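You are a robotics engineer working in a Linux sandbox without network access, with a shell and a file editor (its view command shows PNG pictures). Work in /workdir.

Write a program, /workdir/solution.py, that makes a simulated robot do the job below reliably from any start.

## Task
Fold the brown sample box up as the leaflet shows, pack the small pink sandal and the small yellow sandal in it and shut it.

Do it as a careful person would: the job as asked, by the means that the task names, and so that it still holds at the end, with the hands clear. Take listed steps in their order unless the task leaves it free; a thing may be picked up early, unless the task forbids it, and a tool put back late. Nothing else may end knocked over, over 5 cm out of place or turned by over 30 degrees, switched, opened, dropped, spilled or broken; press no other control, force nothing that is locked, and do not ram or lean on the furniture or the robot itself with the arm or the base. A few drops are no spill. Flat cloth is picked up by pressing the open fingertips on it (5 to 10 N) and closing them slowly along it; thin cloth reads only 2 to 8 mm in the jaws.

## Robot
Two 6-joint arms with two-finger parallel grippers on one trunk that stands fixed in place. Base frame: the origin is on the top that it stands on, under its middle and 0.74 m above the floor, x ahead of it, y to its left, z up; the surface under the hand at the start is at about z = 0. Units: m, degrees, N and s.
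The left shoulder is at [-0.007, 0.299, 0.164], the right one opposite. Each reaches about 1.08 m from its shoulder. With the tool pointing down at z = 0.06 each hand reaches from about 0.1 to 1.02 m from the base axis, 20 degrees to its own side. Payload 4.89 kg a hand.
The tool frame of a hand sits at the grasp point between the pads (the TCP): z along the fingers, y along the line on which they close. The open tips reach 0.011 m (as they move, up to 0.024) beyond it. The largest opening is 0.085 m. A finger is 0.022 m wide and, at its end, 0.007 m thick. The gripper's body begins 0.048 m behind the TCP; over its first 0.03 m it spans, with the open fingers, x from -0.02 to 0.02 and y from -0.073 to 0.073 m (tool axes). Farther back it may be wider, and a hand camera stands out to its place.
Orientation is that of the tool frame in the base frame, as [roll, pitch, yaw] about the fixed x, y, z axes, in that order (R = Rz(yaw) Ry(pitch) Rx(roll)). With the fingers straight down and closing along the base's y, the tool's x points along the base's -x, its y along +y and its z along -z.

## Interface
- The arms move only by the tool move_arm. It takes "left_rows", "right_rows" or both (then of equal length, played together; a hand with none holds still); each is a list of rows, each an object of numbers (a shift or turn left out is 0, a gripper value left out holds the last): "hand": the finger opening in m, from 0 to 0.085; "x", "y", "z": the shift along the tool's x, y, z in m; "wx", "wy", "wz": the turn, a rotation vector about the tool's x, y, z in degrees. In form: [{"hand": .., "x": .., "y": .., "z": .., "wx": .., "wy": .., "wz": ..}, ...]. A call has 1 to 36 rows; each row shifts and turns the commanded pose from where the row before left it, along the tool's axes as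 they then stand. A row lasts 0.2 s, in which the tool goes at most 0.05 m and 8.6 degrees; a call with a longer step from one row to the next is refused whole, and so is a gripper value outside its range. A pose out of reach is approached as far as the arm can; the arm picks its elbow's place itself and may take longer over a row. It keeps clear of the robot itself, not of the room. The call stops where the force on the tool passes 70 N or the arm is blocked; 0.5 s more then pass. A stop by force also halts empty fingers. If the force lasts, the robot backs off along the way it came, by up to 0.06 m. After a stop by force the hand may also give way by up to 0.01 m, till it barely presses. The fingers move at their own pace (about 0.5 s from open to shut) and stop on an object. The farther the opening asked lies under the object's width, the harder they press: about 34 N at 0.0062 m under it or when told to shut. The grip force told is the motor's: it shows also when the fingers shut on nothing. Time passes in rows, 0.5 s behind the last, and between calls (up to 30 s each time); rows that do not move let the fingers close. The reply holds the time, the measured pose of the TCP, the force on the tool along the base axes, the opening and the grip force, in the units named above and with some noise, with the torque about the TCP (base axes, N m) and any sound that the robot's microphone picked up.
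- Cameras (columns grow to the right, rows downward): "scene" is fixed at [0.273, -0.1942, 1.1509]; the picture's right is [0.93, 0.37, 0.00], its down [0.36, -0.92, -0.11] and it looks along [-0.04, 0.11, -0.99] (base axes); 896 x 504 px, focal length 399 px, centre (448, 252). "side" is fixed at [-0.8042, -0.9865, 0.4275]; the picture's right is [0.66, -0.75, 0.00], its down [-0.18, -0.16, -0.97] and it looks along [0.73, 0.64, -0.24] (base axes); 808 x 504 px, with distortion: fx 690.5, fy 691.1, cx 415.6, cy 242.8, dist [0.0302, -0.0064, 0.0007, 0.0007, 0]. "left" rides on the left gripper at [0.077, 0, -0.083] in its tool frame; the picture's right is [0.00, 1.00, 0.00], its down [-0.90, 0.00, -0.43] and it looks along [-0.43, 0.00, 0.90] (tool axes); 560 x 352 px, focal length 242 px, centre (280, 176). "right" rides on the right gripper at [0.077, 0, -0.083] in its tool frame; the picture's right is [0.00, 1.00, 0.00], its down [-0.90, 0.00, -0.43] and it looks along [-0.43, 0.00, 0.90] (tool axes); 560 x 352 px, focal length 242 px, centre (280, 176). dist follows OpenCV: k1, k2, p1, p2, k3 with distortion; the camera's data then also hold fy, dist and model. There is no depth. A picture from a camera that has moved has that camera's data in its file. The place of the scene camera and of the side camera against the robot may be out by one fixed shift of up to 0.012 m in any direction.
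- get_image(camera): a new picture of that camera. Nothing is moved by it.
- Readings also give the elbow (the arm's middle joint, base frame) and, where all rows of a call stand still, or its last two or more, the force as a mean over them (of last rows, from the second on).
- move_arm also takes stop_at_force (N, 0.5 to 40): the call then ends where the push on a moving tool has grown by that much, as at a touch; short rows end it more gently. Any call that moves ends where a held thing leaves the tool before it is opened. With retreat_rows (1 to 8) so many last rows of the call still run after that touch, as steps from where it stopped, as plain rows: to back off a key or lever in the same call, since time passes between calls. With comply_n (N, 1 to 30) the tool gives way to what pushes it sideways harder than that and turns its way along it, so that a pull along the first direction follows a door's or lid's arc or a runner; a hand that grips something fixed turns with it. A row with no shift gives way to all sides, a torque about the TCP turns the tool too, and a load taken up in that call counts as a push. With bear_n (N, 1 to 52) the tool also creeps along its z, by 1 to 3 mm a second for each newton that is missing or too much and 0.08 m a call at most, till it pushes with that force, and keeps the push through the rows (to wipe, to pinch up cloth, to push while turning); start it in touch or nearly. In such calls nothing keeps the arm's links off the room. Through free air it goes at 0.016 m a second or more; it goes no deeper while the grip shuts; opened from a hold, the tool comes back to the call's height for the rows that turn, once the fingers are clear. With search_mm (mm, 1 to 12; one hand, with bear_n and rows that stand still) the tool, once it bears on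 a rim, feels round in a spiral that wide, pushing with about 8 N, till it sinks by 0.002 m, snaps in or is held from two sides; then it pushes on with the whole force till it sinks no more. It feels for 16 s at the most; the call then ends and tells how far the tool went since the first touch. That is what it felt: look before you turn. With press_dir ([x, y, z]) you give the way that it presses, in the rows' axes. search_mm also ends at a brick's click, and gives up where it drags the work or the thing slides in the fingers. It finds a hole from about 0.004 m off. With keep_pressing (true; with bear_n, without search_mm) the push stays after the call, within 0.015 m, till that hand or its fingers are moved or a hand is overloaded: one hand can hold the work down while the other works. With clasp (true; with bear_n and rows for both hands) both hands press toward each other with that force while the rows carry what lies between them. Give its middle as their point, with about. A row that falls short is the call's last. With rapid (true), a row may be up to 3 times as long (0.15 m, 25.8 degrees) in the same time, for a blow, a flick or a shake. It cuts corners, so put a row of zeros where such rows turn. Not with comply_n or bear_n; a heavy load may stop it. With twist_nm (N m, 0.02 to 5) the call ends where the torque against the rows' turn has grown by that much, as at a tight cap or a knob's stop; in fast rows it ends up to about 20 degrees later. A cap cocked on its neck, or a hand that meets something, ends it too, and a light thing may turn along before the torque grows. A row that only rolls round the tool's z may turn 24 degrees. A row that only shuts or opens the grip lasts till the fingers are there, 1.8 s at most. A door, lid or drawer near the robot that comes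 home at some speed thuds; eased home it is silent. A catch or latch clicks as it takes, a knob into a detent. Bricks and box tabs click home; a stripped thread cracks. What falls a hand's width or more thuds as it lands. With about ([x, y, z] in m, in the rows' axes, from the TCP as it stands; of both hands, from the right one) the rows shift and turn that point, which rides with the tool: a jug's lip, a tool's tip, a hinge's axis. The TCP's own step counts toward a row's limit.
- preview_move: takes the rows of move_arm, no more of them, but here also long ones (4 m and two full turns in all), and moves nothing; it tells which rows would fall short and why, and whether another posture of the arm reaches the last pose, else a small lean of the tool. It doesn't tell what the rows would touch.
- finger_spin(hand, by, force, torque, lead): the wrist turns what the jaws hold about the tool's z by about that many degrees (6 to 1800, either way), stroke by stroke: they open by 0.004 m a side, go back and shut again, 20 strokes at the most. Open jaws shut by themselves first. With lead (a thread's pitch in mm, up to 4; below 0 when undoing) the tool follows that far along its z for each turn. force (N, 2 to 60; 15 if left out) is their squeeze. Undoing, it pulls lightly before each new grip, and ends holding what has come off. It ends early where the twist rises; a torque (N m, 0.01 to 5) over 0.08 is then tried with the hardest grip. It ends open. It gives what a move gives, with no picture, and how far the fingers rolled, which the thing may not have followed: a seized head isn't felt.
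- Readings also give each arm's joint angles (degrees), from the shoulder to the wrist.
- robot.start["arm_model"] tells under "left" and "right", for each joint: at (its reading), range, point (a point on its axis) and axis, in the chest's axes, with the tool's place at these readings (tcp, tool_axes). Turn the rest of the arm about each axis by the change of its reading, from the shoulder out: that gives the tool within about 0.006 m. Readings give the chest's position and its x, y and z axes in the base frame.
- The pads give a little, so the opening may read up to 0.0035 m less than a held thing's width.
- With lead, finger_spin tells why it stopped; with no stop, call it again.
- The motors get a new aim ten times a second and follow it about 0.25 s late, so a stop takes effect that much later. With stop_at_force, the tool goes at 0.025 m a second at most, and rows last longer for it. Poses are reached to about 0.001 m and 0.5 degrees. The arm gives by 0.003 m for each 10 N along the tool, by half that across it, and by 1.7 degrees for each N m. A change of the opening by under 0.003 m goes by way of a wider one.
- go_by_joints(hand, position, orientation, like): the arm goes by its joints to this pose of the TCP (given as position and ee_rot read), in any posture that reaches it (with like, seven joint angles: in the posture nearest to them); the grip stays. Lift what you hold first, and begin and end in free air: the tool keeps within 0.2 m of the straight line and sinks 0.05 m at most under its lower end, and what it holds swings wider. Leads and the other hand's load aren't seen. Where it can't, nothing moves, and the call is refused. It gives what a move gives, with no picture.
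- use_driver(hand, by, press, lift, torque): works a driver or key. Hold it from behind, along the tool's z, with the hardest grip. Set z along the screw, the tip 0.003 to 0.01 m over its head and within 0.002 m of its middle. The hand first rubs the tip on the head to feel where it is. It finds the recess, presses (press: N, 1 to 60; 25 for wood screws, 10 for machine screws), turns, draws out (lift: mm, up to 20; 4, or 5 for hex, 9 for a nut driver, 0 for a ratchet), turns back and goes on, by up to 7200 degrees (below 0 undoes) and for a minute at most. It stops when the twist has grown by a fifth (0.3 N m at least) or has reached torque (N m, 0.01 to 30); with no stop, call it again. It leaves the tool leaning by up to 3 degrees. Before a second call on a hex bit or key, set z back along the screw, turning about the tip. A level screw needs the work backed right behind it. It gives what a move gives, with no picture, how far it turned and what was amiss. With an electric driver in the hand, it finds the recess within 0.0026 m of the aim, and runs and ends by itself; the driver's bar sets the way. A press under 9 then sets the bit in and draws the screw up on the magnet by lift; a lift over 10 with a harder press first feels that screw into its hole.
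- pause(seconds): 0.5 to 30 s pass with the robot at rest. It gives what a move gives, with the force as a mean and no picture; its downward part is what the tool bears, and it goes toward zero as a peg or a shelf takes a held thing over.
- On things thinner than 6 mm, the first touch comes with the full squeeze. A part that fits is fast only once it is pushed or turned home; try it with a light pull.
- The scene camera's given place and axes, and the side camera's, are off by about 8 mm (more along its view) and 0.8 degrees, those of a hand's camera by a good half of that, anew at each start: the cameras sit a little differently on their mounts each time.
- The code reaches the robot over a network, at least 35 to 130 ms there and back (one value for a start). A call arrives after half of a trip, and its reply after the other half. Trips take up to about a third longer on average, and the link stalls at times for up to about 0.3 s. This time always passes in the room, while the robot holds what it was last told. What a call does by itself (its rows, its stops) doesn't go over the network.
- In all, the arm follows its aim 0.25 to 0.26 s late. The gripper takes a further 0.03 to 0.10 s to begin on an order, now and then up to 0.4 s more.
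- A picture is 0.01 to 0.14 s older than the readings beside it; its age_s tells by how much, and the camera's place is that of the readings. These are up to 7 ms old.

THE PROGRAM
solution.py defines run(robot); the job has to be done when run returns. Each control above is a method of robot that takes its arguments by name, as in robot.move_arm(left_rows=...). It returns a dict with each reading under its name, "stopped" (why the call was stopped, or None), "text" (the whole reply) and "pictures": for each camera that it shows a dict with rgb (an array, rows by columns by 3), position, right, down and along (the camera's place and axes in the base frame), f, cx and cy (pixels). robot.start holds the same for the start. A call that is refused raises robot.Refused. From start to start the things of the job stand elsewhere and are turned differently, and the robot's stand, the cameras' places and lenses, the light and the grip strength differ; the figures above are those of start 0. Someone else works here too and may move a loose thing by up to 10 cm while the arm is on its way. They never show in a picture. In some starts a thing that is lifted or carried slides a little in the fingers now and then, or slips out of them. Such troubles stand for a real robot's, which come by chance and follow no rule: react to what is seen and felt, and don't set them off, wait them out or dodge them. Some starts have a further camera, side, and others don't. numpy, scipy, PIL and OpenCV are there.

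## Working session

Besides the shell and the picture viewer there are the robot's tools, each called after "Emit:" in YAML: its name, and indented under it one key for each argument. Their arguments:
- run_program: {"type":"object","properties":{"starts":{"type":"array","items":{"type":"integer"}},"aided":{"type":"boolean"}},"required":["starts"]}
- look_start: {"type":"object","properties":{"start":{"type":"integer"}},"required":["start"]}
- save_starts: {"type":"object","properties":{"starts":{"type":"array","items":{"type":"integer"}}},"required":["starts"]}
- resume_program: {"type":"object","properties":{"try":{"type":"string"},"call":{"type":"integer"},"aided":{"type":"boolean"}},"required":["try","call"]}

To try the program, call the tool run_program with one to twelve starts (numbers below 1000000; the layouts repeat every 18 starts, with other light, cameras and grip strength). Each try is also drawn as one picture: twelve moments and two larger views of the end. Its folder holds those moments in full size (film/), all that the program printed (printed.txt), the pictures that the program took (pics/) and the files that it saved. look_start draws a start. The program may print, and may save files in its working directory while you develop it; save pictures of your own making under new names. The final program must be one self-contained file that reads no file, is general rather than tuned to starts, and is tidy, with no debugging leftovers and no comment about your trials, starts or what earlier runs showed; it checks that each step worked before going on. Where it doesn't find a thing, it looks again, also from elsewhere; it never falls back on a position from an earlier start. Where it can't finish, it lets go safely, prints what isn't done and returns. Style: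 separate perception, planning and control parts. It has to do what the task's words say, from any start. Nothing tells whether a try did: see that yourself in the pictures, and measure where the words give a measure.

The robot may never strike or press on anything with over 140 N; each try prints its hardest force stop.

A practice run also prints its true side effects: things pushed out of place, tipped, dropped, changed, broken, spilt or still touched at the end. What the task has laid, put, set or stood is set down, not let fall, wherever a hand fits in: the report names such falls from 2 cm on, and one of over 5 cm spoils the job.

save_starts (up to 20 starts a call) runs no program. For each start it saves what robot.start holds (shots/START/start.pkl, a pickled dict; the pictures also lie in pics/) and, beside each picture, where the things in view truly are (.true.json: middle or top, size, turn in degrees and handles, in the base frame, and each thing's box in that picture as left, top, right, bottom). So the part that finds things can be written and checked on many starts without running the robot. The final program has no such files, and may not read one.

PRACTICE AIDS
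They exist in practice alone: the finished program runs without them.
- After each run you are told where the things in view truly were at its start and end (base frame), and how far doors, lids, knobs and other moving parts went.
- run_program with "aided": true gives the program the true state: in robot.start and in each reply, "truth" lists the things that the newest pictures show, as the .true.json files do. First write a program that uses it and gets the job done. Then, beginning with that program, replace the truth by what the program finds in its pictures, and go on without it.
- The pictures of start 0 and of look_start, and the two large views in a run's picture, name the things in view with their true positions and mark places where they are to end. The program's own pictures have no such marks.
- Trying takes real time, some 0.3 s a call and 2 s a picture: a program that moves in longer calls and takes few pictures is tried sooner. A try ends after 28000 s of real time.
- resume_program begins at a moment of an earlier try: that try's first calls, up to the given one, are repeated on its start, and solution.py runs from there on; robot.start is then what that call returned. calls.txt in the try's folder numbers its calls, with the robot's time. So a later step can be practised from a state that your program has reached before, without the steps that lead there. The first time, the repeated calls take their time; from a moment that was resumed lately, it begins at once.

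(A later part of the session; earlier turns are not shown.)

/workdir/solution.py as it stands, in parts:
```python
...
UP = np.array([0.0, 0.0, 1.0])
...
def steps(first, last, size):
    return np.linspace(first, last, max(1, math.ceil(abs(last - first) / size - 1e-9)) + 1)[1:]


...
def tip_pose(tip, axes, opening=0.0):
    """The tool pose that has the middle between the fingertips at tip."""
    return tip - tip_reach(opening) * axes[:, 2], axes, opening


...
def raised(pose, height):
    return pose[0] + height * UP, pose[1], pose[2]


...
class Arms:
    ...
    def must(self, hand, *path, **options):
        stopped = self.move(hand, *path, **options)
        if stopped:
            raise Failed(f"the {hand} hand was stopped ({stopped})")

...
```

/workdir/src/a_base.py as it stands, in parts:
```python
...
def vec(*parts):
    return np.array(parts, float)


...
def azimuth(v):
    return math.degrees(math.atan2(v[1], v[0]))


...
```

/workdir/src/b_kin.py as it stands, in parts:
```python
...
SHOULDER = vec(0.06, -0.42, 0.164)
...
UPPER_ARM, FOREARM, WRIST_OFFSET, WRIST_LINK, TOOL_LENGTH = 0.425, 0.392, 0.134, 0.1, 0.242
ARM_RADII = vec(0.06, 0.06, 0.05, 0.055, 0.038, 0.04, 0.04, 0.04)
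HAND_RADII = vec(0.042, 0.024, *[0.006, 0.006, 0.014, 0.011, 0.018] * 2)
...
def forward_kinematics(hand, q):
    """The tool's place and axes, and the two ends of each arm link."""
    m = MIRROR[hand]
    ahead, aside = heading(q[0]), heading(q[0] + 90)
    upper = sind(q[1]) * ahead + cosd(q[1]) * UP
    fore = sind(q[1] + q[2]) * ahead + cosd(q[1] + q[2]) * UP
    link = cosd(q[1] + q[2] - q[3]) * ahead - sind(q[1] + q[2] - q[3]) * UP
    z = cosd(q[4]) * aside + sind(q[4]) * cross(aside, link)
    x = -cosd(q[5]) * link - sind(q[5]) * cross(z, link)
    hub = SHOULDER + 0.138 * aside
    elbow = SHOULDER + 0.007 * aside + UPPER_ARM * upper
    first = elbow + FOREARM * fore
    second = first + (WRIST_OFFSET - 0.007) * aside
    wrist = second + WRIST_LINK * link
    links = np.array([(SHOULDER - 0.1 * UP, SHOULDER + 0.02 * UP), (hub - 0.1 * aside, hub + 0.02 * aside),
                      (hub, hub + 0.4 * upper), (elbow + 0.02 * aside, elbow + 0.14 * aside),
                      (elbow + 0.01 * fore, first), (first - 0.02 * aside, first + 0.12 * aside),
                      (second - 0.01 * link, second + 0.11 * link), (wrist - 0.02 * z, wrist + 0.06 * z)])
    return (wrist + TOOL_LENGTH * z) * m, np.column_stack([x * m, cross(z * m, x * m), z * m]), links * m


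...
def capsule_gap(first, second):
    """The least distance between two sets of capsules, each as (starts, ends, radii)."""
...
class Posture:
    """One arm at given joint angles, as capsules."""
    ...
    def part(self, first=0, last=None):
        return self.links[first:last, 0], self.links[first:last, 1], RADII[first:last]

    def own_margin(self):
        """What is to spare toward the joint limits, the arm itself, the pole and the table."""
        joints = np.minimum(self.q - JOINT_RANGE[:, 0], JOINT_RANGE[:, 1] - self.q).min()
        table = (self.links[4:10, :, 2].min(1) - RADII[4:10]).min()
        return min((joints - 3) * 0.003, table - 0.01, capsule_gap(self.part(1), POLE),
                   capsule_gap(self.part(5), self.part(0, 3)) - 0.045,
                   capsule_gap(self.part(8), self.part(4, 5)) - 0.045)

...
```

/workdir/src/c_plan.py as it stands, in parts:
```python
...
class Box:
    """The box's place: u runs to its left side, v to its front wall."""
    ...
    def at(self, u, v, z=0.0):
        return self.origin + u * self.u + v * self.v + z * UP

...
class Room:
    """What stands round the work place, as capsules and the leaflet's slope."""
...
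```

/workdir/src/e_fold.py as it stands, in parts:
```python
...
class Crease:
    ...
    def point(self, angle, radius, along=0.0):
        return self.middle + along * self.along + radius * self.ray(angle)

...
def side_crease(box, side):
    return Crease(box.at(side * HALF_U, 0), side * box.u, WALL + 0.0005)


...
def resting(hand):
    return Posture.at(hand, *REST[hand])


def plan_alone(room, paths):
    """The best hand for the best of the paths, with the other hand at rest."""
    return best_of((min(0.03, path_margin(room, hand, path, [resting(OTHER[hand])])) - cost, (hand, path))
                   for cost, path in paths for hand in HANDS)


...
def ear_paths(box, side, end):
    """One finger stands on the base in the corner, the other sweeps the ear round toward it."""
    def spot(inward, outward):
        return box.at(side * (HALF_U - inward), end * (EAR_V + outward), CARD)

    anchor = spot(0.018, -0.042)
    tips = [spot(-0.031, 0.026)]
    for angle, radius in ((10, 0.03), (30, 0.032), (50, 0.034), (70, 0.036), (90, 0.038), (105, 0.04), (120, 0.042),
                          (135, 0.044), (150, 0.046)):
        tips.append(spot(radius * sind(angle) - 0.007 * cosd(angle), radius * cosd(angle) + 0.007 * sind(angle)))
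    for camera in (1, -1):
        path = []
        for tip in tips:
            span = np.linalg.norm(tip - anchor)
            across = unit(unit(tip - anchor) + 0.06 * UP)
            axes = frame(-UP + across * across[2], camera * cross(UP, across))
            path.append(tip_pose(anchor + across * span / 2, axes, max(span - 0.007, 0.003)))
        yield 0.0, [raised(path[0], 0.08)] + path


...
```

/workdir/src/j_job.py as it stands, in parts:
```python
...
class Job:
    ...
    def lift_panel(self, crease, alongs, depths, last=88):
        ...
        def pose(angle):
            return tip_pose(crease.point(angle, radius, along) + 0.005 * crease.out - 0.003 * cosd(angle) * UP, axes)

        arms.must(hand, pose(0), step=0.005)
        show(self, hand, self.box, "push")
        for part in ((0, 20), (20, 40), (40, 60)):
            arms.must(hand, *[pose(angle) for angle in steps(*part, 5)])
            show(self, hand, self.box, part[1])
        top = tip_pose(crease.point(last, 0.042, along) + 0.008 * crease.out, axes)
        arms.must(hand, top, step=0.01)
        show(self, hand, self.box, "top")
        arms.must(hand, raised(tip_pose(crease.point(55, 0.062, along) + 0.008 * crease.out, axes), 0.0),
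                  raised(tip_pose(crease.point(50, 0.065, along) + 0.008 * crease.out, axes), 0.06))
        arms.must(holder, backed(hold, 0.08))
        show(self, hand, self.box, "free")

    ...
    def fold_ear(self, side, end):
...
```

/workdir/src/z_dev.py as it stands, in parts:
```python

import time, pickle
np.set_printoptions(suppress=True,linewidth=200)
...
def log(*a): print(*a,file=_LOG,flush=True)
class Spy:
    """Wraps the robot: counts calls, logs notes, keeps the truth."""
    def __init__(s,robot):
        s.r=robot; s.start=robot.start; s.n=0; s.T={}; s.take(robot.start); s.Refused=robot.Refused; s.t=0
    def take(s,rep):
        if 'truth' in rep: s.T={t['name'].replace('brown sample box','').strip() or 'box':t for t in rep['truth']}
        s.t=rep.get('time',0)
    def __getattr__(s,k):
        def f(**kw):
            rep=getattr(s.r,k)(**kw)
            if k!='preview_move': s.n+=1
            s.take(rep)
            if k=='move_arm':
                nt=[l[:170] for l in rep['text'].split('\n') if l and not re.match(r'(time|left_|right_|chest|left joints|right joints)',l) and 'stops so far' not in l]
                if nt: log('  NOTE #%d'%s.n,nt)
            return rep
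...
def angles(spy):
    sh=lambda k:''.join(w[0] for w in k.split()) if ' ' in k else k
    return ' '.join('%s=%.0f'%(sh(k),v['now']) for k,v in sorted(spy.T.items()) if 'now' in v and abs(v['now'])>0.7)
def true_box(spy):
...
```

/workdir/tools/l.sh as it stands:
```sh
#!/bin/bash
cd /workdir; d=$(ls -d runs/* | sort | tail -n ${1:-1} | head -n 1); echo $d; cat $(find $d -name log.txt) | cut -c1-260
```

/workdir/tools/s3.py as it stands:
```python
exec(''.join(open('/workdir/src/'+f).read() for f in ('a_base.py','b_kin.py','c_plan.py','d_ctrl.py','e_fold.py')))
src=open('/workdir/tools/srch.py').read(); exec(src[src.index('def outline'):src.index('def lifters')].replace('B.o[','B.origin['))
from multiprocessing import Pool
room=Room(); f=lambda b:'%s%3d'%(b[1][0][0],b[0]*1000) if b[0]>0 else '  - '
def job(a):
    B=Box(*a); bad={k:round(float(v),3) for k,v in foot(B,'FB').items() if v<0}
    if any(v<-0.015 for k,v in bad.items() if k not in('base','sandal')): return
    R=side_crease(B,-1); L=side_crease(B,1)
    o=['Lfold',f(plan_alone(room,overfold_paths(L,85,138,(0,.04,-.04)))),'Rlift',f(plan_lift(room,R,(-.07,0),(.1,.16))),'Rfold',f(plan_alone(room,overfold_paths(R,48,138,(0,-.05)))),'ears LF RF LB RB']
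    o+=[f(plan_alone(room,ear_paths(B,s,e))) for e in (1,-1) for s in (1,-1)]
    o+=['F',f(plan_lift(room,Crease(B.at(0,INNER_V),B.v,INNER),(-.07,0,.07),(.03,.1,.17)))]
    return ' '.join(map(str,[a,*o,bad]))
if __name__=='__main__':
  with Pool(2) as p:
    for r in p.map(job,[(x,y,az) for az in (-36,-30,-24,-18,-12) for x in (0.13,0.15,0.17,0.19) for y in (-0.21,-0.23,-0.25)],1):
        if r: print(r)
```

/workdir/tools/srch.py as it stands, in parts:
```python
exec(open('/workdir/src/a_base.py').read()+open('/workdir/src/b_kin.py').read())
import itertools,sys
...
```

```bash
cd /workdir; tools/l.sh
```

```text
runs/017_start4
['bent shank', 'box', 'grey t-shirt', 'heel tip', 'inside', 'jewel stud', 'low glitter strap', 'padded heel pin', 'pegged heel', 'right footbed', 'right slotted sole', 'small pink sandal', 'small yellow sandal', 'tall silver strap']
SEE [ 0.184 -0.26   0.   ] -7.0 t 0
hold #7 l aim [-59.  67.  16.] err [ 0.9 -0.3 11.3] F [ 0.3  4.8 25.1] w 0.0 box [0. 0. 2.] 0  
down #9 r aim [175.  60.  23.] err [-1.5 -0.1  1.1] F [-0.8 -0.1  4.2] w 0.0 box [0. 0. 2.] 0  
push #10 r aim [157.  60.  23.] err [4.7 0.3 2. ] F [17.2 -0.8  0.6] w 0.0 box [-2. -1.  2.] 0  
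20 #11 r aim [153.  60.  40.] err [4.4 0.1 2.4] F [16.9 -1.1  2.1] w 0.0 box [-2. -1.  2.] 0  ls=19
40 #12 r aim [145.  60.  56.] err [ 3.8 -0.2  3.2] F [14.5  0.7  6.5] w 0.0 box [-2. -1.  2.] 0  ls=38
60 #13 r aim [132.  60.  68.] err [3.2 0.1 4.5] F [ 9.2 -3.3  9.9] w 0.0 box [-2. -1.  2.] 0  ls=57
top #14 r aim [111.  60.  68.] err [ 4.5 -0.1 11.2] F [ 9.3 -5.  27.7] w 0.0 box [-2. -1.  2.] 0  ls=78
free #16 r aim [151.  60. 136.] err [-0.8 -0.4  0.1] F [0.7 0.2 0.3] w 0.0 box [-2.  1.  2.] 0  ls=36
SEE [ 0.182 -0.259  0.   ] -7.219021891692364 t 33.4
at #19 l aim [130.  -0.  42.] err [-0.3 -1.1 -0.1] F [0.8 0.5 0.9] w 40.0 box [0. 0. 2.] 0  ls=36
shut #20 l aim [130.  -0.  42.] err [ 0.4 -1.5  4.3] F [-1.   0.3  9.8] w 3.4 box [-4. -1.  2.] 0  ls=53
there #21 l aim [130.  -0.  42.] err [ 1.1 -1.4  4.3] F [ 1.  -2.6  8.4] w 3.4 box [-4. -2.  2.] 1  ls=54
free #23 l aim [170.  -0. 100.] err [-0.8  1.3  1.1] F [-1.2  0.2 -1.3] w 39.9 box [-6. -1.  2.] 1  ls=36
SEE [ 0.164 -0.205  0.   ] -13.09474906649632 t 48.1
at #25 l aim [132.  -0.  41.] err [-0.2  0.   0.6] F [-0.7 -0.6  0.6] w 39.9 box [0. 0. 2.] 0  ls=36
shut #26 l aim [132.  -0.  41.] err [-0.3 -0.3  2.6] F [-0.5 -1.5  6.7] w 2.7 box [-4. -1.  2.] 0  ls=51
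over #27 l aim [64. -0. 35.] err [0.7 0.2 3.1] F [ 0.2 -0.1  6.1] w 2.7 box [ 3. -1.  2.] 0  lbe=-2 lfe=-2 ls=137
free #30 l aim [136.  -0. 117.] err [1.1 1.4 1. ] F [ 1.3 -0.2 -0.1] w 40.0 box [-1. -0.  2.] 0  lbe=-1 lfe=-1 ls=70
SEE [ 0.163 -0.205  0.   ] -13.09474906649632 t 64.4
hold #35 l aim [65. 62. 16.] err [-0.5 -0.5 12.2] F [-7.4  2.6 30.4] w 0.0 box [ 0. -1.  2.] 0  lbe=-1 lfe=-1 ls=70
down #37 r aim [-175.   60.   23.] err [ 0.  -0.7  1.3] F [-0.5 -5.8 17.9] w 0.0 box [ 0. -1.  2.] 0  lbe=-1 lfe=-1 ls=70
push #38 r aim [-156.   60.   23.] err [-3.9 -0.7  1.2] F [-11.8  -1.4   4.5] w 0.0 box [ 3. -0.  2.] 0  lbe=-1 lfe=-1 ls=70
20 #39 r aim [-153.   60.   40.] err [-3.5 -1.4 -0.8] F [-12.1   0.1  -0.1] w 0.0 box [ 4. -1.  2.] 0  lbe=-1 lfe=-1 ls=70 rs=16
40 #40 r aim [-145.   60.   56.] err [-3.9 -1.4  0.2] F [-13.   -0.5   3.6] w 0.0 box [ 4. -1.  2.] 0  lbe=-1 lfe=-1 ls=70 rs=35
60 #41 r aim [-132.   60.   68.] err [-3.  -1.7  2.9] F [-12.7  -4.3  10.8] w 0.0 box [ 4. -1.  2.] 0  lbe=-1 lfe=-1 ls=70 rs=55
top #42 r aim [-111.   60.   68.] err [-2.2 -1.2  8.9] F [-9.9 -7.  28.8] w 0.0 box [ 4. -1.  2.] 0  lbe=-1 lfe=-1 ls=70 rs=79
free #44 r aim [-151.   60.  136.] err [-0.1 -1.6 -0.6] F [ 0.1  0.3 -0.4] w 0.0 box [ 4. -1.  2.] 0  lbe=-1 lfe=-1 ls=70 rs=37
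SEE [ 0.167 -0.207  0.   ] -13.305239393762804 t 95.7
at #47 r aim [-135.   50.   39.] err [-0.9 -1.2 -0.2] F [ 0.9  1.1 -0.6] w 40.2 box [0. 0. 2.] 0  lfe=-1 ls=70 rs=37
shut #48 r aim [-135.   50.   39.] err [-0.9 -0.5  1.6] F [ 1.9 -0.9  5.4] w 3.0 box [ 1. -1.  2.] -1  lfe=-1 ls=70 rs=47
over #49 r aim [-64.  50.  35.] err [-0.3 -0.4  2.2] F [1.1 0.8 7.9] w 3.0 box [-2.  1.  2.] 0  lbe=-1 lfe=-1 ls=69 rbe=-13 rfe=-2 rs=138
free #52 r aim [-126.   50.  119.] err [-1.2 -1.   0.5] F [-0.5 -0.6 -0.1] w 40.3 box [ 0. -1.  2.] 0  lfe=-1 ls=69 rfe=-1 rs=70
SEE [ 0.167 -0.208  0.   ] -13.671337852188799 t 114.4
above #54 r aim [107.  74.  24.] err [ 0.  -1.7  1.2] F [0.  1.2 5.2] w 78.0 box [-27.  -4.   2.] 3  lbe=-1 lfe=8 ls=19 rfe=-1 rs=70
planted #55 r aim [107.  74.  15.] err [-0.5 -1.1  2.5] F [-0.  -0.4  7.8] w 79.3 box [-28.  -7.   3.] 4 1 lfe=18 ls=3 rfe=-1 rs=70
  NOTE #56 ['stopped in row 7 (right hand): the held thing left the tool; the commanded pose is now the measured one']
sweep #57 r aim [82. 74. 19.] err [ 0.5 -0.6  1.7] F [-0.9 -0.6  7.9] w 62.2 box [-46. -23.   2.] 12  lfe=1 rfe=-1 rs=66
  NOTE #58 ['stopped in row 6 (right hand): the held thing left the tool; the commanded pose is now the measured one']
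sweep #59 r aim [73. 59. 22.] err [1.1 1.5 2.1] F [0.5 4.3 7.9] w 38.7 box [-49. -30.   2.] 13  lfe=2 rfe=-1 rs=66
sweep #60 r aim [79. 43. 23.] err [0.2 1.3 3.9] F [-2.6  2.9 12.6] w 0.6 box [-49. -36.   2.] 13  lfe=4 rfe=-1 rs=66
free #62 r aim [ 77.  70. 105.] err [-0.4 -0.5 -0.7] F [ 0.1 -0.4 -0.6] w 55.5 box [-47. -37.   2.] 11  lfe=3 ls=20 rfe=-1 rs=66
SEE [ 0.113 -0.233  0.   ] -2.654191314543823 t 132.1
```

View /workdir/runs/017_start4/film.png

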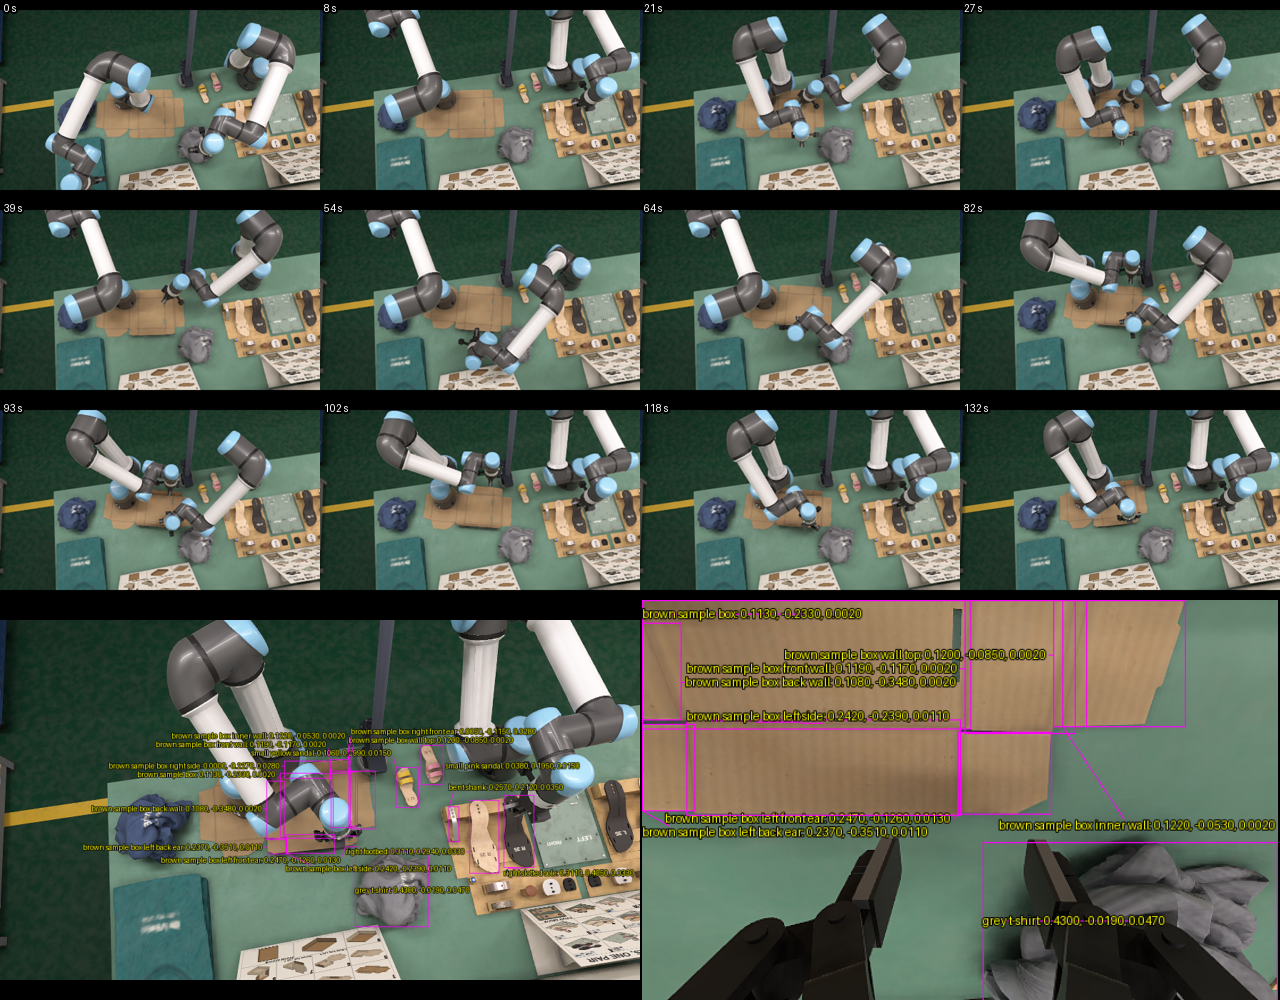

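```bash
cd /workdir; python3 - <<'E'
s=open('src/z_dev.py').read()
s=s.replace("""        def f(**kw):
""","""        def f(**kw):
            s.mark()
""")
s=s.replace("""    def take(s,rep):""","""    def mark(s):
        if s.job: print(json.dumps([s.n,{h:[v[0].tolist(),v[1].tolist(),v[2]] for h,v in s.job.arms.aim.items()}]),file=_AIM,flush=True)
    def take(s,rep):""")
s=s.replace("s.r=robot;","s.job=None; s.r=robot;").replace("import time, pickle","import time, pickle, json\n_AIM=open('aims.txt','w')")
s+='''
def begin(robot):
    spy=Spy(robot); job=spy.job=Job(spy)
    if RESUME:
        spy.n=RESUME[0]
        if RESUME[1]: job.arms.aim={h:(np.array(v[0]),np.array(v[1]),v[2]) for h,v in RESUME[1].items()}
    def see(): job.box=true_box(spy); log('SEE #%d'%spy.n,job.box.origin,round(job.box.angle,1),'t',spy.t,angles(spy)); spy.mark(); return job.box
    return spy,job,job.arms,see
'''
open('src/z_dev.py','w').write(s)
s=open('src/e_fold.py').read()
s=s.replace("yield 0.0, [raised(path[0], 0.08)] + path","yield 0.0, [(path[0][0] + 0.08 * UP + 0.03 * side * box.u, *path[0][1:])] + path")
open('src/e_fold.py','w').write(s)
s=open('src/j_job.py').read()
s=s.replace("top = tip_pose(crease.point(last, 0.042, along) + 0.008 * crease.out, axes)\n        arms.must(hand, top, step=0.01)","arms.must(hand, *[tip_pose(crease.point(angle, radius + 0.002, along) + 0.005 * crease.out, axes) for angle in steps(60, last, 7)])")
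s=s.replace("tip_pose(crease.point(55, 0.062, along) + 0.008 * crease.out, axes), 0.0)","tip_pose(crease.point(65, 0.058, along) + 0.008 * crease.out, axes), 0.0)")
open('src/j_job.py','w').write(s)
E
cat > tools/b.sh <<'E'
#!/bin/bash
# b.sh exp.py [run call]
cd /workdir; cat src/[a-y]_*.py src/z_dev.py $1 > solution.py
python3 - $2 $3 >> solution.py <<'P'
import sys,json,glob
r=None
if len(sys.argv)>2:
    r=[int(sys.argv[2]),None]
    for f in glob.glob('runs/%s*/**/aims.txt'%sys.argv[1],recursive=True):
        for l in open(f):
            j=json.loads(l)
            if j[0]==r[0]: r=j
print('RESUME=',r)
P
python3 -m py_compile solution.py; tail -c 60 solution.py; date
E
cat > exp/x1.py <<'E'
def run(robot):
    spy,job,a,see=begin(robot)
    for s,e in ((1,1),(-1,1),(-1,-1),(1,-1)):
        see(); job.fold_ear(s,e)
    see()
E
tools/b.sh exp/x1.py 017 52; sed -n 50,54p runs/017_start4/calls.txt
```

```text
      see(); job.fold_ear(s,e)
    see()
RESUME= [52, None]
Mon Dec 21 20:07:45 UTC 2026
50 111.2 s move_arm
51 113.4 s move_arm
52 114.4 s move_arm
53 118.2 s move_arm
54 119.2 s move_arm
```

Emit:
resume_program:
  try: "017_start4"
  call: 52
  aided: true

```text
start 4: the program crashed; ended at 157 s after 23 calls; force stops 0; side effects: sample box is still touched; sample box right back ear is still touched; picture: runs/018_start4/film.png
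truly, at the start (base frame, m): brown sample box middle [0.184, -0.26, 0.002], turned 173.0 degrees; small pink sandal middle [0.038, 0.195, 0.015], turned 5.0 degrees; brown sample box inside top [0.184, -0.262, 0.003], turned 173.0 degrees; small yellow sandal middle [0.106, 0.099, 0.015], turned -174.0 degrees; grey t-shirt middle [0.43, -0.019, 0.047]; folded teal t-shirt middle [0.467, -0.724, 0.029], turned -89.0 degrees; folded teal t-shirt middle [0.484, -0.719, 0.009], turned -91.0 degrees; brown sample box left front ear middle [0.327, -0.165, 0.002], turned to -0.0 degrees (shut 90.0, open 0.0); box leaflet middle [0.626, -0.286, 0.133], turned -88.0 degrees; jewel stud middle [0.438, 0.234, 0.022], turned 0.0 degrees; brown sample box left lid wing middle [0.274, -0.503, 0.002], turned to 0.0 degrees (shut 90.0, open 0.0); brown sample box inner wall middle [0.206, -0.082, 0.002], turned to -0.0 degrees (shut 90.0, open 0.0); brown sample box wall top middle [0.202, -0.113, 0.002], turned to -0.0 degrees (shut 90.0, open 0.0); brown sample box left side middle [0.314, -0.276, 0.002], turned to 0.0 degrees (shut 90.0, open 0.0); bent shank middle [0.257, 0.212, 0.035], turned 0.0 degrees; brown sample box left back ear middle [0.3, -0.388, 0.002], turned to 0.0 degrees (shut 90.0, open 0.0)
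truly, at the end (base frame, m): brown sample box middle [0.107, -0.18, 0.002], turned -165.0 degrees; small pink sandal middle [0.038, 0.195, 0.015], turned 5.0 degrees; brown sample box inside top [0.108, -0.182, 0.003], turned -165.0 degrees; small yellow sandal middle [0.106, 0.099, 0.015], turned -174.0 degrees; brown sample box right back ear middle [0.018, -0.313, 0.031], turned to -43.8 degrees (shut 90.0, open 0.0); brown sample box right side middle [0.01, -0.207, 0.031], turned to 92.1 degrees (shut 90.0, open 0.0); brown sample box back wall middle [0.138, -0.292, 0.002], turned to 0.1 degrees (shut 90.0, open 0.0); brown sample box right lid wing middle [0.052, -0.433, 0.002], turned to 0.3 degrees (shut 90.0, open 0.0); brown sample box right front ear middle [0.011, -0.108, 0.03], turned to 66.4 degrees (shut 90.0, open 0.0); brown sample box lid middle [0.167, -0.399, 0.002], turned to -0.1 degrees (shut 90.0, open 0.0); brown sample box front wall middle [0.077, -0.069, 0.002], turned to -0.0 degrees (shut 90.0, open 0.0); brown sample box left back ear middle [0.249, -0.258, 0.027], turned to -1.0 degrees (shut 90.0, open 0.0); brown sample box left side middle [0.219, -0.15, 0.027], turned to 60.9 degrees (shut 90.0, open 0.0); brown sample box wall top middle [0.068, -0.037, 0.002], turned to 1.0 degrees (shut 90.0, open 0.0); brown sample box left front ear middle [0.171, -0.064, 0.04], turned to 64.8 degrees (shut 90.0, open 0.0); brown sample box inner wall middle [0.06, -0.007, 0.002], turned to 0.6 degrees (shut 90.0, open 0.0)
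truly, parts that move: brown sample box left front ear turns from 90 (shut) to 0 (open) degrees: -0 at the start, -2.1 to 129.3 on the way, 64.8 at the end; brown sample box left lid wing turns from 90 (shut) to 0 (open) degrees: 0 at the start, 0 to 0.3 on the way, 0.3 at the end; brown sample box inner wall turns from 90 (shut) to 0 (open) degrees: -0 at the start, -0 to 0.6 on the way, 0.6 at the end; brown sample box wall top turns from 90 (shut) to 0 (open) degrees: -0 at the start, -0 to 1 on the way, 1 at the end; brown sample box left side turns from 90 (shut) to 0 (open) degrees: 0 at the start, 0 to 137.6 on the way, 60.9 at the end; brown sample box left back ear turns from 90 (shut) to 0 (open) degrees: 0 at the start, -2.1 to 0 on the way, -1 at the end; brown sample box front wall turns from 90 (shut) to 0 (open) degrees: -0 at the start, -0.2 to 1.8 on the way, -0 at the end; brown sample box back wall turns from 90 (shut) to 0 (open) degrees: -0 at the start, -2 to 0.2 on the way, 0.1 at the end
Traceback (most recent call last):
  File "solution.py", line 728, in run
    see(); job.fold_ear(s,e)
           ~~~~~~~~~~~~^^^^^
  File "solution.py", line 667, in fold_ear
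    arms.must(hand, *[raised(pose, -0.005) for pose in path[k:k + 3]])
    ~~~~~~~~~^^^^^^^^^^^^^^^^^^^^^^^^^^^^^^^^^^^^^^^^^^^^^^^^^^^^^^^^^
  File "solution.py", line 409, in must
    raise Failed(f"the {hand} hand was stopped ({stopped})")
<run_path>.Failed: the left hand was stopped (fell short)
```

```bash
cd /workdir; tools/l.sh
```

```text
runs/018_start4
SEE #52 [ 0.169 -0.207  0.   ] -12.9 t 0 lfe=-1 ls=69 rbe=4 rfe=-1 rs=70
above #55 l aim [107.  74.  24.] err [-2.   1.1 -0.4] F [-0.8 -0.2 -0.4] w 77.3 box [-2. -0.  2.] 0  lbe=-1 lfe=2 ls=70 rbe=4 rfe=-1 rs=70
planted #56 l aim [107.  74.  15.] err [-1.5  0.3  3.1] F [-2.3  1.1  7.7] w 78.4 box [-3. -1.  2.] 1  lbe=-1 lfe=2 ls=70 rbe=4 rfe=-1 rs=70
sweep #57 l aim [82. 74. 19.] err [-0.4  0.6  1.4] F [ 2.1 -0.6  6.7] w 64.2 box [-3. -1.  2.] 1  lbe=-1 lfe=68 ls=87 rbe=4 rfe=-1 rs=69
sweep #58 l aim [73. 59. 22.] err [-0.6  1.4  2.2] F [0.1 3.2 8.2] w 38.5 box [-6. -5.  2.] 1  lbe=-1 lfe=105 ls=72 rbe=3 rfe=-1 rs=67
sweep #59 l aim [79. 43. 23.] err [-1.3  5.7  4.4] F [ 3.3 15.3 13.1] w 16.7 box [  3. -14.   4.] 4 2 bw=-2 fw=2 lbe=-1 lfe=129 ls=68 rbe=-27 rfe=-2 rs=78
  NOTE #61 ['stopped in row 3 (left hand): the held thing left the tool; the commanded pose is now the measured one']
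free #62 l aim [ 77.  70. 105.] err [ 0.1  0.8 -0.8] F [ 0.1 -0.4 -0.4] w 55.3 box [  2. -14.   2.] 1  lbe=-1 lfe=66 ls=61 rbe=-18 rfe=-1 rs=74
SEE #62 [ 0.168 -0.221  0.   ] -11.8 t 136.7 lbe=-1 lfe=66 ls=61 rbe=-18 rfe=-1 rs=74
above #64 l aim [-107.   74.   24.] err [ 0.   0.1 -0.8] F [ 0.1 -0.2  0.1] w 77.0 box [0. 0. 2.] 0  lbe=-1 lfe=66 ls=61 rbe=-18 rfe=-1 rs=74
planted #65 l aim [-107.   74.   15.] err [ 0.1 -1.1  3.2] F [-1.2 -0.8  8.6] w 78.4 box [0. 0. 2.] 0  lbe=-1 lfe=66 ls=61 rbe=-18 rfe=3 rs=75
sweep #66 l aim [-82.  74.  19.] err [-0.9  0.1  2.1] F [-0.7 -0.   7.5] w 63.9 box [-1. -1.  2.] -1  lbe=-1 lfe=66 ls=61 rbe=-22 rfe=65 rs=92
sweep #67 l aim [-73.  59.  22.] err [-0.5  0.3  2.6] F [0.6 2.5 5.9] w 37.6 box [-0. -9.  2.] -3  lbe=-1 lfe=66 ls=61 rbe=-21 rfe=104 rs=78
sweep #68 l aim [-79.  43.  23.] err [-0.1 -0.   3.6] F [-2.2  2.1 10.6] w 6.9 box [-25. -36.   2.] -19  lbe=-1 lfe=65 ls=61 rbe=-16 rfe=131 rs=74
free #70 l aim [-77.  70. 105.] err [-0.6  0.6 -0.4] F [ 0.6 -0.2 -0.6] w 55.2 box [-28. -38.   2.] -19  lbe=-1 lfe=65 ls=61 rbe=-15 rfe=67 rs=73
SEE #70 [ 0.133 -0.252  0.   ] -30.6 t 149.8 lbe=-1 lfe=65 ls=61 rbe=-15 rfe=67 rs=73
above #72 l aim [-107.  -74.   24.] err [-0.2  0.6  0.6] F [-0.4 -0.   0.3] w 77.2 box [ 3. -1.  2.] 1  lbe=-1 lfe=65 ls=61 rbe=-13 rfe=67 rs=73
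planted #73 l aim [-107.  -74.   15.] err [-0.5 -0.6  6. ] F [-3.5  3.3 11.2] w 78.9 box [ 3. -1.  2.] 1  lbe=-1 lfe=65 ls=61 rbe=-13 rfe=67 rs=71
sweep #74 l aim [-82. -74.  19.] err [-2.7 -1.1  3.8] F [-6.1 -1.3  8.1] w 63.9 box [-55.  49.   2.] 44  lbe=-1 lfe=65 ls=61 rbe=-40 rfe=66 rs=92 wt=1
  NOTE #75 ["left hand out of reach, approached as far as the arm can: row 1 (row 1: the arm would meet the robot's body; short by 0.003 m and 4.0 degrees)"]
```

```bash
cd /workdir; ls runs/018_start4/film runs/018_start4; tail -8 runs/018_start4/calls.txt
```

```text
runs/018_start4:
aims.txt
calls.txt
film
film.png
log.txt
printed.txt
solution.py

runs/018_start4/film:
00_0s.png
01_16s.png
02_27s.png
03_39s.png
04_54s.png
05_65s.png
06_82s.png
07_93s.png
08_108s.png
09_129s.png
10_144s.png
11_157s.png
68 146.0 s move_arm
69 148.6 s move_arm
70 149.8 s move_arm
71 151.9 s move_arm
72 153.0 s move_arm
73 154.0 s move_arm
74 156.5 s move_arm
75 157.4 s move_arm
```

View /workdir/runs/018_start4/film.png

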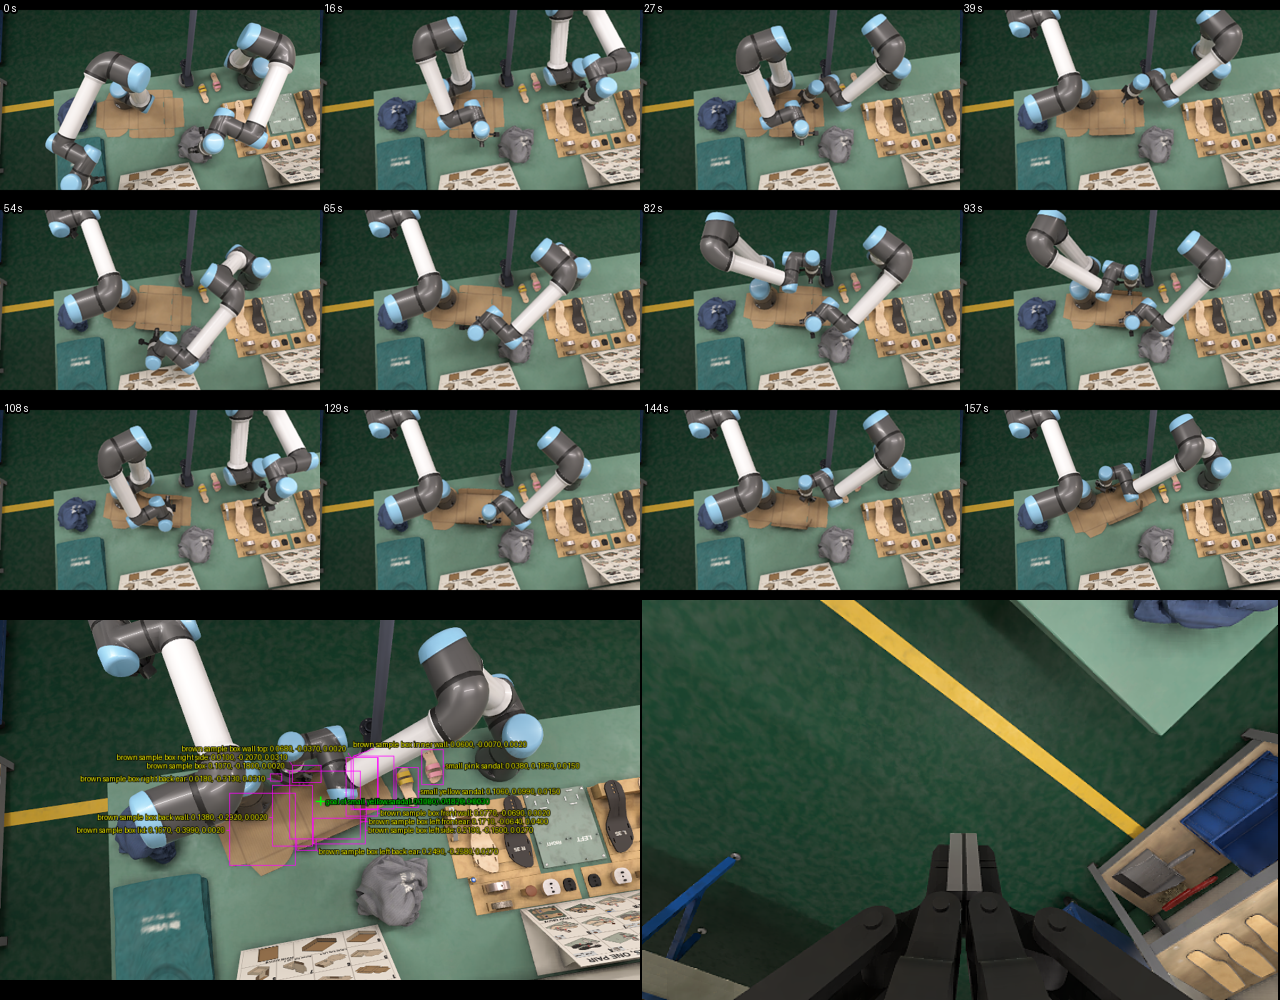

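```bash
cd /workdir; cat > tools/t2.py <<'E'
exec(''.join(open('/workdir/src/'+f).read() for f in ('a_base.py','b_kin.py','c_plan.py','d_ctrl.py','e_fold.py')))
import json
J=[json.loads(l) for l in open('/workdir/runs/018_start4/aims.txt')]
names='base sh ua el fa w1 w2 w3 palm cam'.split()+'pad pad fol cpl spr'.split()*2
room=Room()
B=Box(0.133,-0.252,-30.6)
s,(h,path)=plan_alone(room,ear_paths(B,-1,-1)); R=resting('right')
for pose in path:
    P=Posture.at(h,*pose); g=[(capsule_gap(P.part(i,i+1),R.part(j,j+1)),names[i],names[j]) for i in range(20) for j in range(20)]
    print(pose[0].round(3),round(azimuth(pose[1][:,0])),[(round(a,3),b,c) for a,b,c in sorted(g)[:3]])
E
python3 tools/t2.py
```

```text
[-0.023 -0.246  0.1  ] 114 [(0.091, 'palm', 'base'), (0.115, 'spr', 'base'), (0.115, 'spr', 'base')]
[ 0.003 -0.261  0.02 ] 114 [(0.067, 'palm', 'base'), (0.071, 'w3', 'base'), (0.078, 'w2', 'base')]
[ 0.014 -0.27   0.022] 134 [(0.057, 'palm', 'base'), (0.063, 'w3', 'base'), (0.065, 'spr', 'base')]
[ 0.019 -0.273  0.023] 143 [(0.054, 'fol', 'base'), (0.054, 'palm', 'base'), (0.054, 'spr', 'base')]
[ 0.025 -0.274  0.024] 152 [(0.044, 'fol', 'base'), (0.044, 'cpl', 'base'), (0.046, 'spr', 'base')]
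[ 0.031 -0.273  0.025] 162 [(0.035, 'cpl', 'base'), (0.038, 'fol', 'base'), (0.044, 'spr', 'base')]
[ 0.037 -0.27   0.026] 172 [(0.032, 'cpl', 'base'), (0.04, 'fol', 'base'), (0.047, 'spr', 'base')]
[ 0.04  -0.266  0.027] 180 [(0.033, 'cpl', 'base'), (0.045, 'fol', 'base'), (0.053, 'spr', 'base')]
[ 0.043 -0.261  0.028] -172 [(0.039, 'cpl', 'base'), (0.054, 'fol', 'base'), (0.062, 'spr', 'base')]
[ 0.044 -0.255  0.028] -162 [(0.047, 'cpl', 'base'), (0.066, 'fol', 'base'), (0.07, 'palm', 'base')]
[ 0.043 -0.249  0.028] -148 [(0.059, 'cpl', 'base'), (0.067, 'cam', 'base'), (0.075, 'palm', 'base')]
```

```bash
cd /workdir; python3 - <<'E'
s=open('src/b_kin.py').read()
s=s.replace("ARM_RADII = vec(0.06,","ARM_RADII = vec(0.082,")
s=s.replace("(SHOULDER - 0.1 * UP, SHOULDER + 0.02 * UP)","(SHOULDER - 0.16 * UP, SHOULDER - 0.01 * UP)")
s=s.replace("capsule_gap(self.part(5), self.part(0, 3)) - 0.045,","capsule_gap(self.part(5), self.part(0, 1)) - 0.025, capsule_gap(self.part(5), self.part(1, 3)) - 0.045,")
open('src/b_kin.py','w').write(s)
s=open('src/e_fold.py').read()
s=s.replace("""(90, 0.038), (105, 0.04), (120, 0.042),
                          (135, 0.044), (150, 0.046)):""","(90, 0.038), (105, 0.04), (115, 0.042)):")
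open('src/e_fold.py','w').write(s)
s=open('tools/s3.py').read()
s=s.replace("for az in (-36,-30,-24,-18,-12) for x in (0.13,0.15,0.17,0.19) for y in (-0.21,-0.23,-0.25)","for az in (5,10,15,20,25,30) for x in (0.18,0.20,0.22,0.24) for y in (-0.13,-0.15,-0.17)")
s=s.replace("    R=side_crease(B,-1)","    bad['ear']=round(min(np.linalg.norm(B.at(u,-0.142)[:2]-(0.06,-0.42)) for u in (-0.16,-0.12,-0.09,-0.058))-0.095,3)\n    if bad['ear']<0.005: return\n    R=side_crease(B,-1)")
open('tools/s3.py','w').write(s)
E
time python3 tools/s3.py | sed "s/'//g; s/ears LF RF LB RB/ears/; s/np.float64//"
```

```text
(0.18, -0.13, 5) Lfold r  8 Rlift r 17 Rfold r  9 ears r  1   -  l 30 l 30 F l 30 {sandal: -0.105, base: -0.073, ear: (0.042)}
(0.18, -0.15, 5) Lfold r 13 Rlift r 26 Rfold r  7 ears r  2   -  l 30 l 15 F l 30 {sandal: -0.085, base: -0.074, ear: (0.023)}
(0.2, -0.13, 5) Lfold r 12 Rlift r 16 Rfold r  3 ears   -    -  l 30 l 30 F l 30 {sandal: -0.105, base: -0.053, ear: (0.04)}
(0.2, -0.15, 5) Lfold l  7 Rlift r 26 Rfold r  1 ears   -  r  0 l 30 l 16 F l 30 {sandal: -0.085, base: -0.055, ear: (0.02)}
(0.22, -0.13, 5) Lfold l  5 Rlift r 15 Rfold   -  ears   -    -  l 30 l 30 F l 30 {shirt: -0.0, sandal: -0.105, base: -0.033, ear: (0.04)}
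(0.22, -0.15, 5) Lfold l  7 Rlift r 27 Rfold l  2 ears   -  r 11 l 30 l 14 F l 30 {sandal: -0.085, base: -0.035, ear: (0.02)}
(0.18, -0.13, 10) Lfold r  6 Rlift r 22 Rfold r  2 ears r 11   -  l 30 l 24 F l 30 {sandal: -0.111, base: -0.049, ear: (0.028)}
(0.18, -0.15, 10) Lfold r 13 Rlift r 30 Rfold r  1 ears l 11   -  l 30 l  4 F l 30 {pole: -0.003, sandal: -0.091, base: -0.052, ear: (0.008)}
(0.2, -0.13, 10) Lfold r  7 Rlift r 23 Rfold l  1 ears   -    -  l 30 l 21 F l 30 {sandal: -0.111, base: -0.03, ear: (0.028)}
(0.2, -0.15, 10) Lfold l  1 Rlift r 28 Rfold l  8 ears   -  l  8 l 30 l  1 F l 30 {sandal: -0.091, base: -0.033, ear: (0.008)}
(0.22, -0.13, 10) Lfold l  4 Rlift r 23 Rfold l  3 ears   -  l  0 l 30 l 22 F l 30 {sandal: -0.111, base: -0.01, ear: (0.03)}
(0.22, -0.15, 10) Lfold l  6 Rlift r 28 Rfold l 13 ears   -  r 17 l 30 l  2 F l 30 {sandal: -0.091, base: -0.014, ear: (0.011)}
(0.24, -0.13, 10) Lfold l  5 Rlift r 15 Rfold l  7 ears   -  l 15 l 26 l 25 F l 30 {shirt: -0.013, sandal: -0.111, ear: (0.036)}
(0.24, -0.15, 10) Lfold l  5 Rlift r 15 Rfold l 13 ears   -  r 29 l 30 l  5 F l 30 {shirt: -0.009, sandal: -0.091, ear: (0.018)}
(0.18, -0.13, 15) Lfold r  7 Rlift r 30 Rfold l  2 ears r 21   -  l 30 l 10 F l 30 {pole: -0.014, sandal: -0.116, base: -0.026, ear: (0.016)}
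(0.2, -0.13, 15) Lfold r  1 Rlift r 29 Rfold l 14 ears l  3 r  0 l 30 l  9 F l 30 {sandal: -0.116, base: -0.008, ear: (0.019)}
(0.22, -0.13, 15) Lfold   -  Rlift r 26 Rfold l 14 ears   -  r  8 l 30 l 11 F l 30 {sandal: -0.116, ear: (0.024)}
(0.22, -0.15, 15) Lfold   -  Rlift r 23 Rfold l 14 ears   -  l 27 l 30   -  F l 30 {sandal: -0.096, ear: (0.006)}
(0.24, -0.13, 15) Lfold   -  Rlift r 18 Rfold l 14 ears   -  l 19 l 20 l 17 F l 30 {shirt: -0.007, sandal: -0.116, ear: (0.033)}
(0.24, -0.15, 15) Lfold   -  Rlift r 19 Rfold l 14 ears   -  l 30 l 30   -  F l 30 {shirt: -0.001, sandal: -0.096, ear: (0.016)}
(0.2, -0.13, 20) Lfold   -  Rlift r 25 Rfold l 16 ears r 15 r  5 l 30 l  0 F l 30 {pole: -0.011, sandal: -0.119, ear: (0.014)}
(0.22, -0.13, 20) Lfold   -  Rlift r 24 Rfold l 15 ears   -  l 17 r 28 l  5 F l 30 {sandal: -0.119, ear: (0.022)}
(0.22, -0.15, 20) Lfold   -  Rlift r 16 Rfold l 15 ears   -  l 30 l 30   -  F l 30 {sandal: -0.099, ear: (0.005)}
(0.24, -0.13, 20) Lfold   -  Rlift r 24 Rfold l 15 ears   -  r 28 l 14 l 12 F l 30 {shirt: -0.001, sandal: -0.119, ear: (0.033)}
(0.24, -0.15, 20) Lfold   -  Rlift r 16 Rfold l 15 ears   -  l 30 r 28   -  F l 30 {sandal: -0.099, ear: (0.018)}
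(0.24, -0.17, 20) Lfold   -  Rlift r  0 Rfold l 15 ears   -  l 30 l 30   -  F l 30 {teal: -0.001, sandal: -0.079, ear: (0.005)}
(0.22, -0.13, 25) Lfold   -  Rlift r 18 Rfold l 17 ears r  9 r 23 r 23 l  2 F l 30 {pole: -0.01, sandal: -0.12, ear: (0.025)}
(0.22, -0.15, 25) Lfold l  1 Rlift r  4 Rfold l 17 ears r  9 l 30 l 30   -  F l 30 {pole: -0.013, sandal: -0.1, ear: (0.01)}
(0.24, -0.13, 25) Lfold   -  Rlift r 17 Rfold l 16 ears   -  l 30 r  9 l 12 F l 30 {leaf: -0.01, sandal: -0.12, ear: (0.038)}
(0.24, -0.15, 25) Lfold   -  Rlift r  3 Rfold l 16 ears   -  l 30 r 23   -  F l 30 {leaf: -0.01, sandal: -0.1, ear: (0.025)}
(0.24, -0.17, 25) Lfold   -  Rlift   -  Rfold l 14 ears   -  l 30 l 30   -  F l 30 {leaf: -0.01, teal: -0.008, sandal: -0.08, ear: (0.014)}
(0.22, -0.17, 30) Lfold l  5 Rlift   -  Rfold l 17 ears r 22 l 30 l 30   -  F l 30 {pole: -0.004, leaf: -0.008, teal: -0.001, sandal: -0.079, ear: (0.009)}
real	0m18.669s
user	0m36.601s
sys	0m0.130s
```

```bash
cd /workdir; python3 - <<'E'
s=open('tools/s3.py').read()
s=s.replace("for az in (5,10,15,20,25,30) for x in (0.18,0.20,0.22,0.24) for y in (-0.13,-0.15,-0.17)","for az in range(-120,121,10) for x in (0.10,0.13,0.16,0.19,0.22,0.25,0.28) for y in (-0.17,-0.19,-0.21,-0.23,-0.25,-0.27)")
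s=s.replace("for u in (-0.16,-0.12,-0.09,-0.058))","for u in (-0.125,-0.09,-0.058,0.058,0.09,0.125))").replace("B.at(u,-0.142)[:2]-(0.06,-0.42))","B.at(u,v)[:2]-(0.06,-0.42)) for v in (-0.142,-0.07,0,0.07,0.142)")
s=s.replace("if k not in('base','sandal')","if k not in('base',)")
open('tools/s4.py','w').write(s)
E
time python3 tools/s4.py | sed "s/'//g; s/ears LF RF LB RB/ears/; s/np.float64//"
```

```text
(0.1, -0.17, -100) Lfold   -  Rlift l 26 Rfold   -  ears   -  l 30   -    -  F l 23 {pole: -0.002, ear: (0.033)}
(0.1, -0.19, -100) Lfold   -  Rlift l 25 Rfold   -  ears   -  l 30   -    -  F r 28 {ear: (0.013)}
(0.1, -0.17, -90) Lfold   -  Rlift l 26 Rfold   -  ears l 16 l 30   -    -  F l 28 {ear: (0.034)}
(0.1, -0.19, -90) Lfold   -  Rlift l 26 Rfold   -  ears l  3 l 30   -    -  F l 19 {ear: (0.014)}
(0.13, -0.17, -90) Lfold l 16 Rlift l 26 Rfold l  2 ears l 30 l 30   -    -  F r 28 {shirt: -0.012, ear: (0.03)}
(0.13, -0.19, -90) Lfold l  5 Rlift l 26 Rfold l 16 ears l 25 l 30   -    -  F r 27 {shirt: -0.001, ear: (0.01)}
(0.28, -0.23, -90) Lfold r 12 Rlift l 24 Rfold l 24 ears l 30   -    -  r 30 F   -  {shirt: -0.005, leaf: -0.002, base: -0.028, ear: (0.007)}
(0.1, -0.17, -80) Lfold   -  Rlift l 26 Rfold   -  ears l 30 r 30   -    -  F l 19 {ear: (0.02)}
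(0.13, -0.17, -80) Lfold l 15 Rlift l 28 Rfold   -  ears l 30 l 30   -    -  F r 21 {shirt: -0.005, ear: (0.018)}
(0.22, -0.25, -40) Lfold l 27 Rlift l 28 Rfold   -  ears l 30 l 30   -  l  4 F   -  {shirt: -0.012, blue: -0.011, base: -0.021, ear: (0.006)}
(0.1, -0.19, 70) Lfold   -  Rlift   -  Rfold   -  ears   -  l  4 l 30   -  F r 26 {pole: -0.01, ear: (0.014)}
real	0m13.790s
user	0m26.582s
sys	0m0.107s
```

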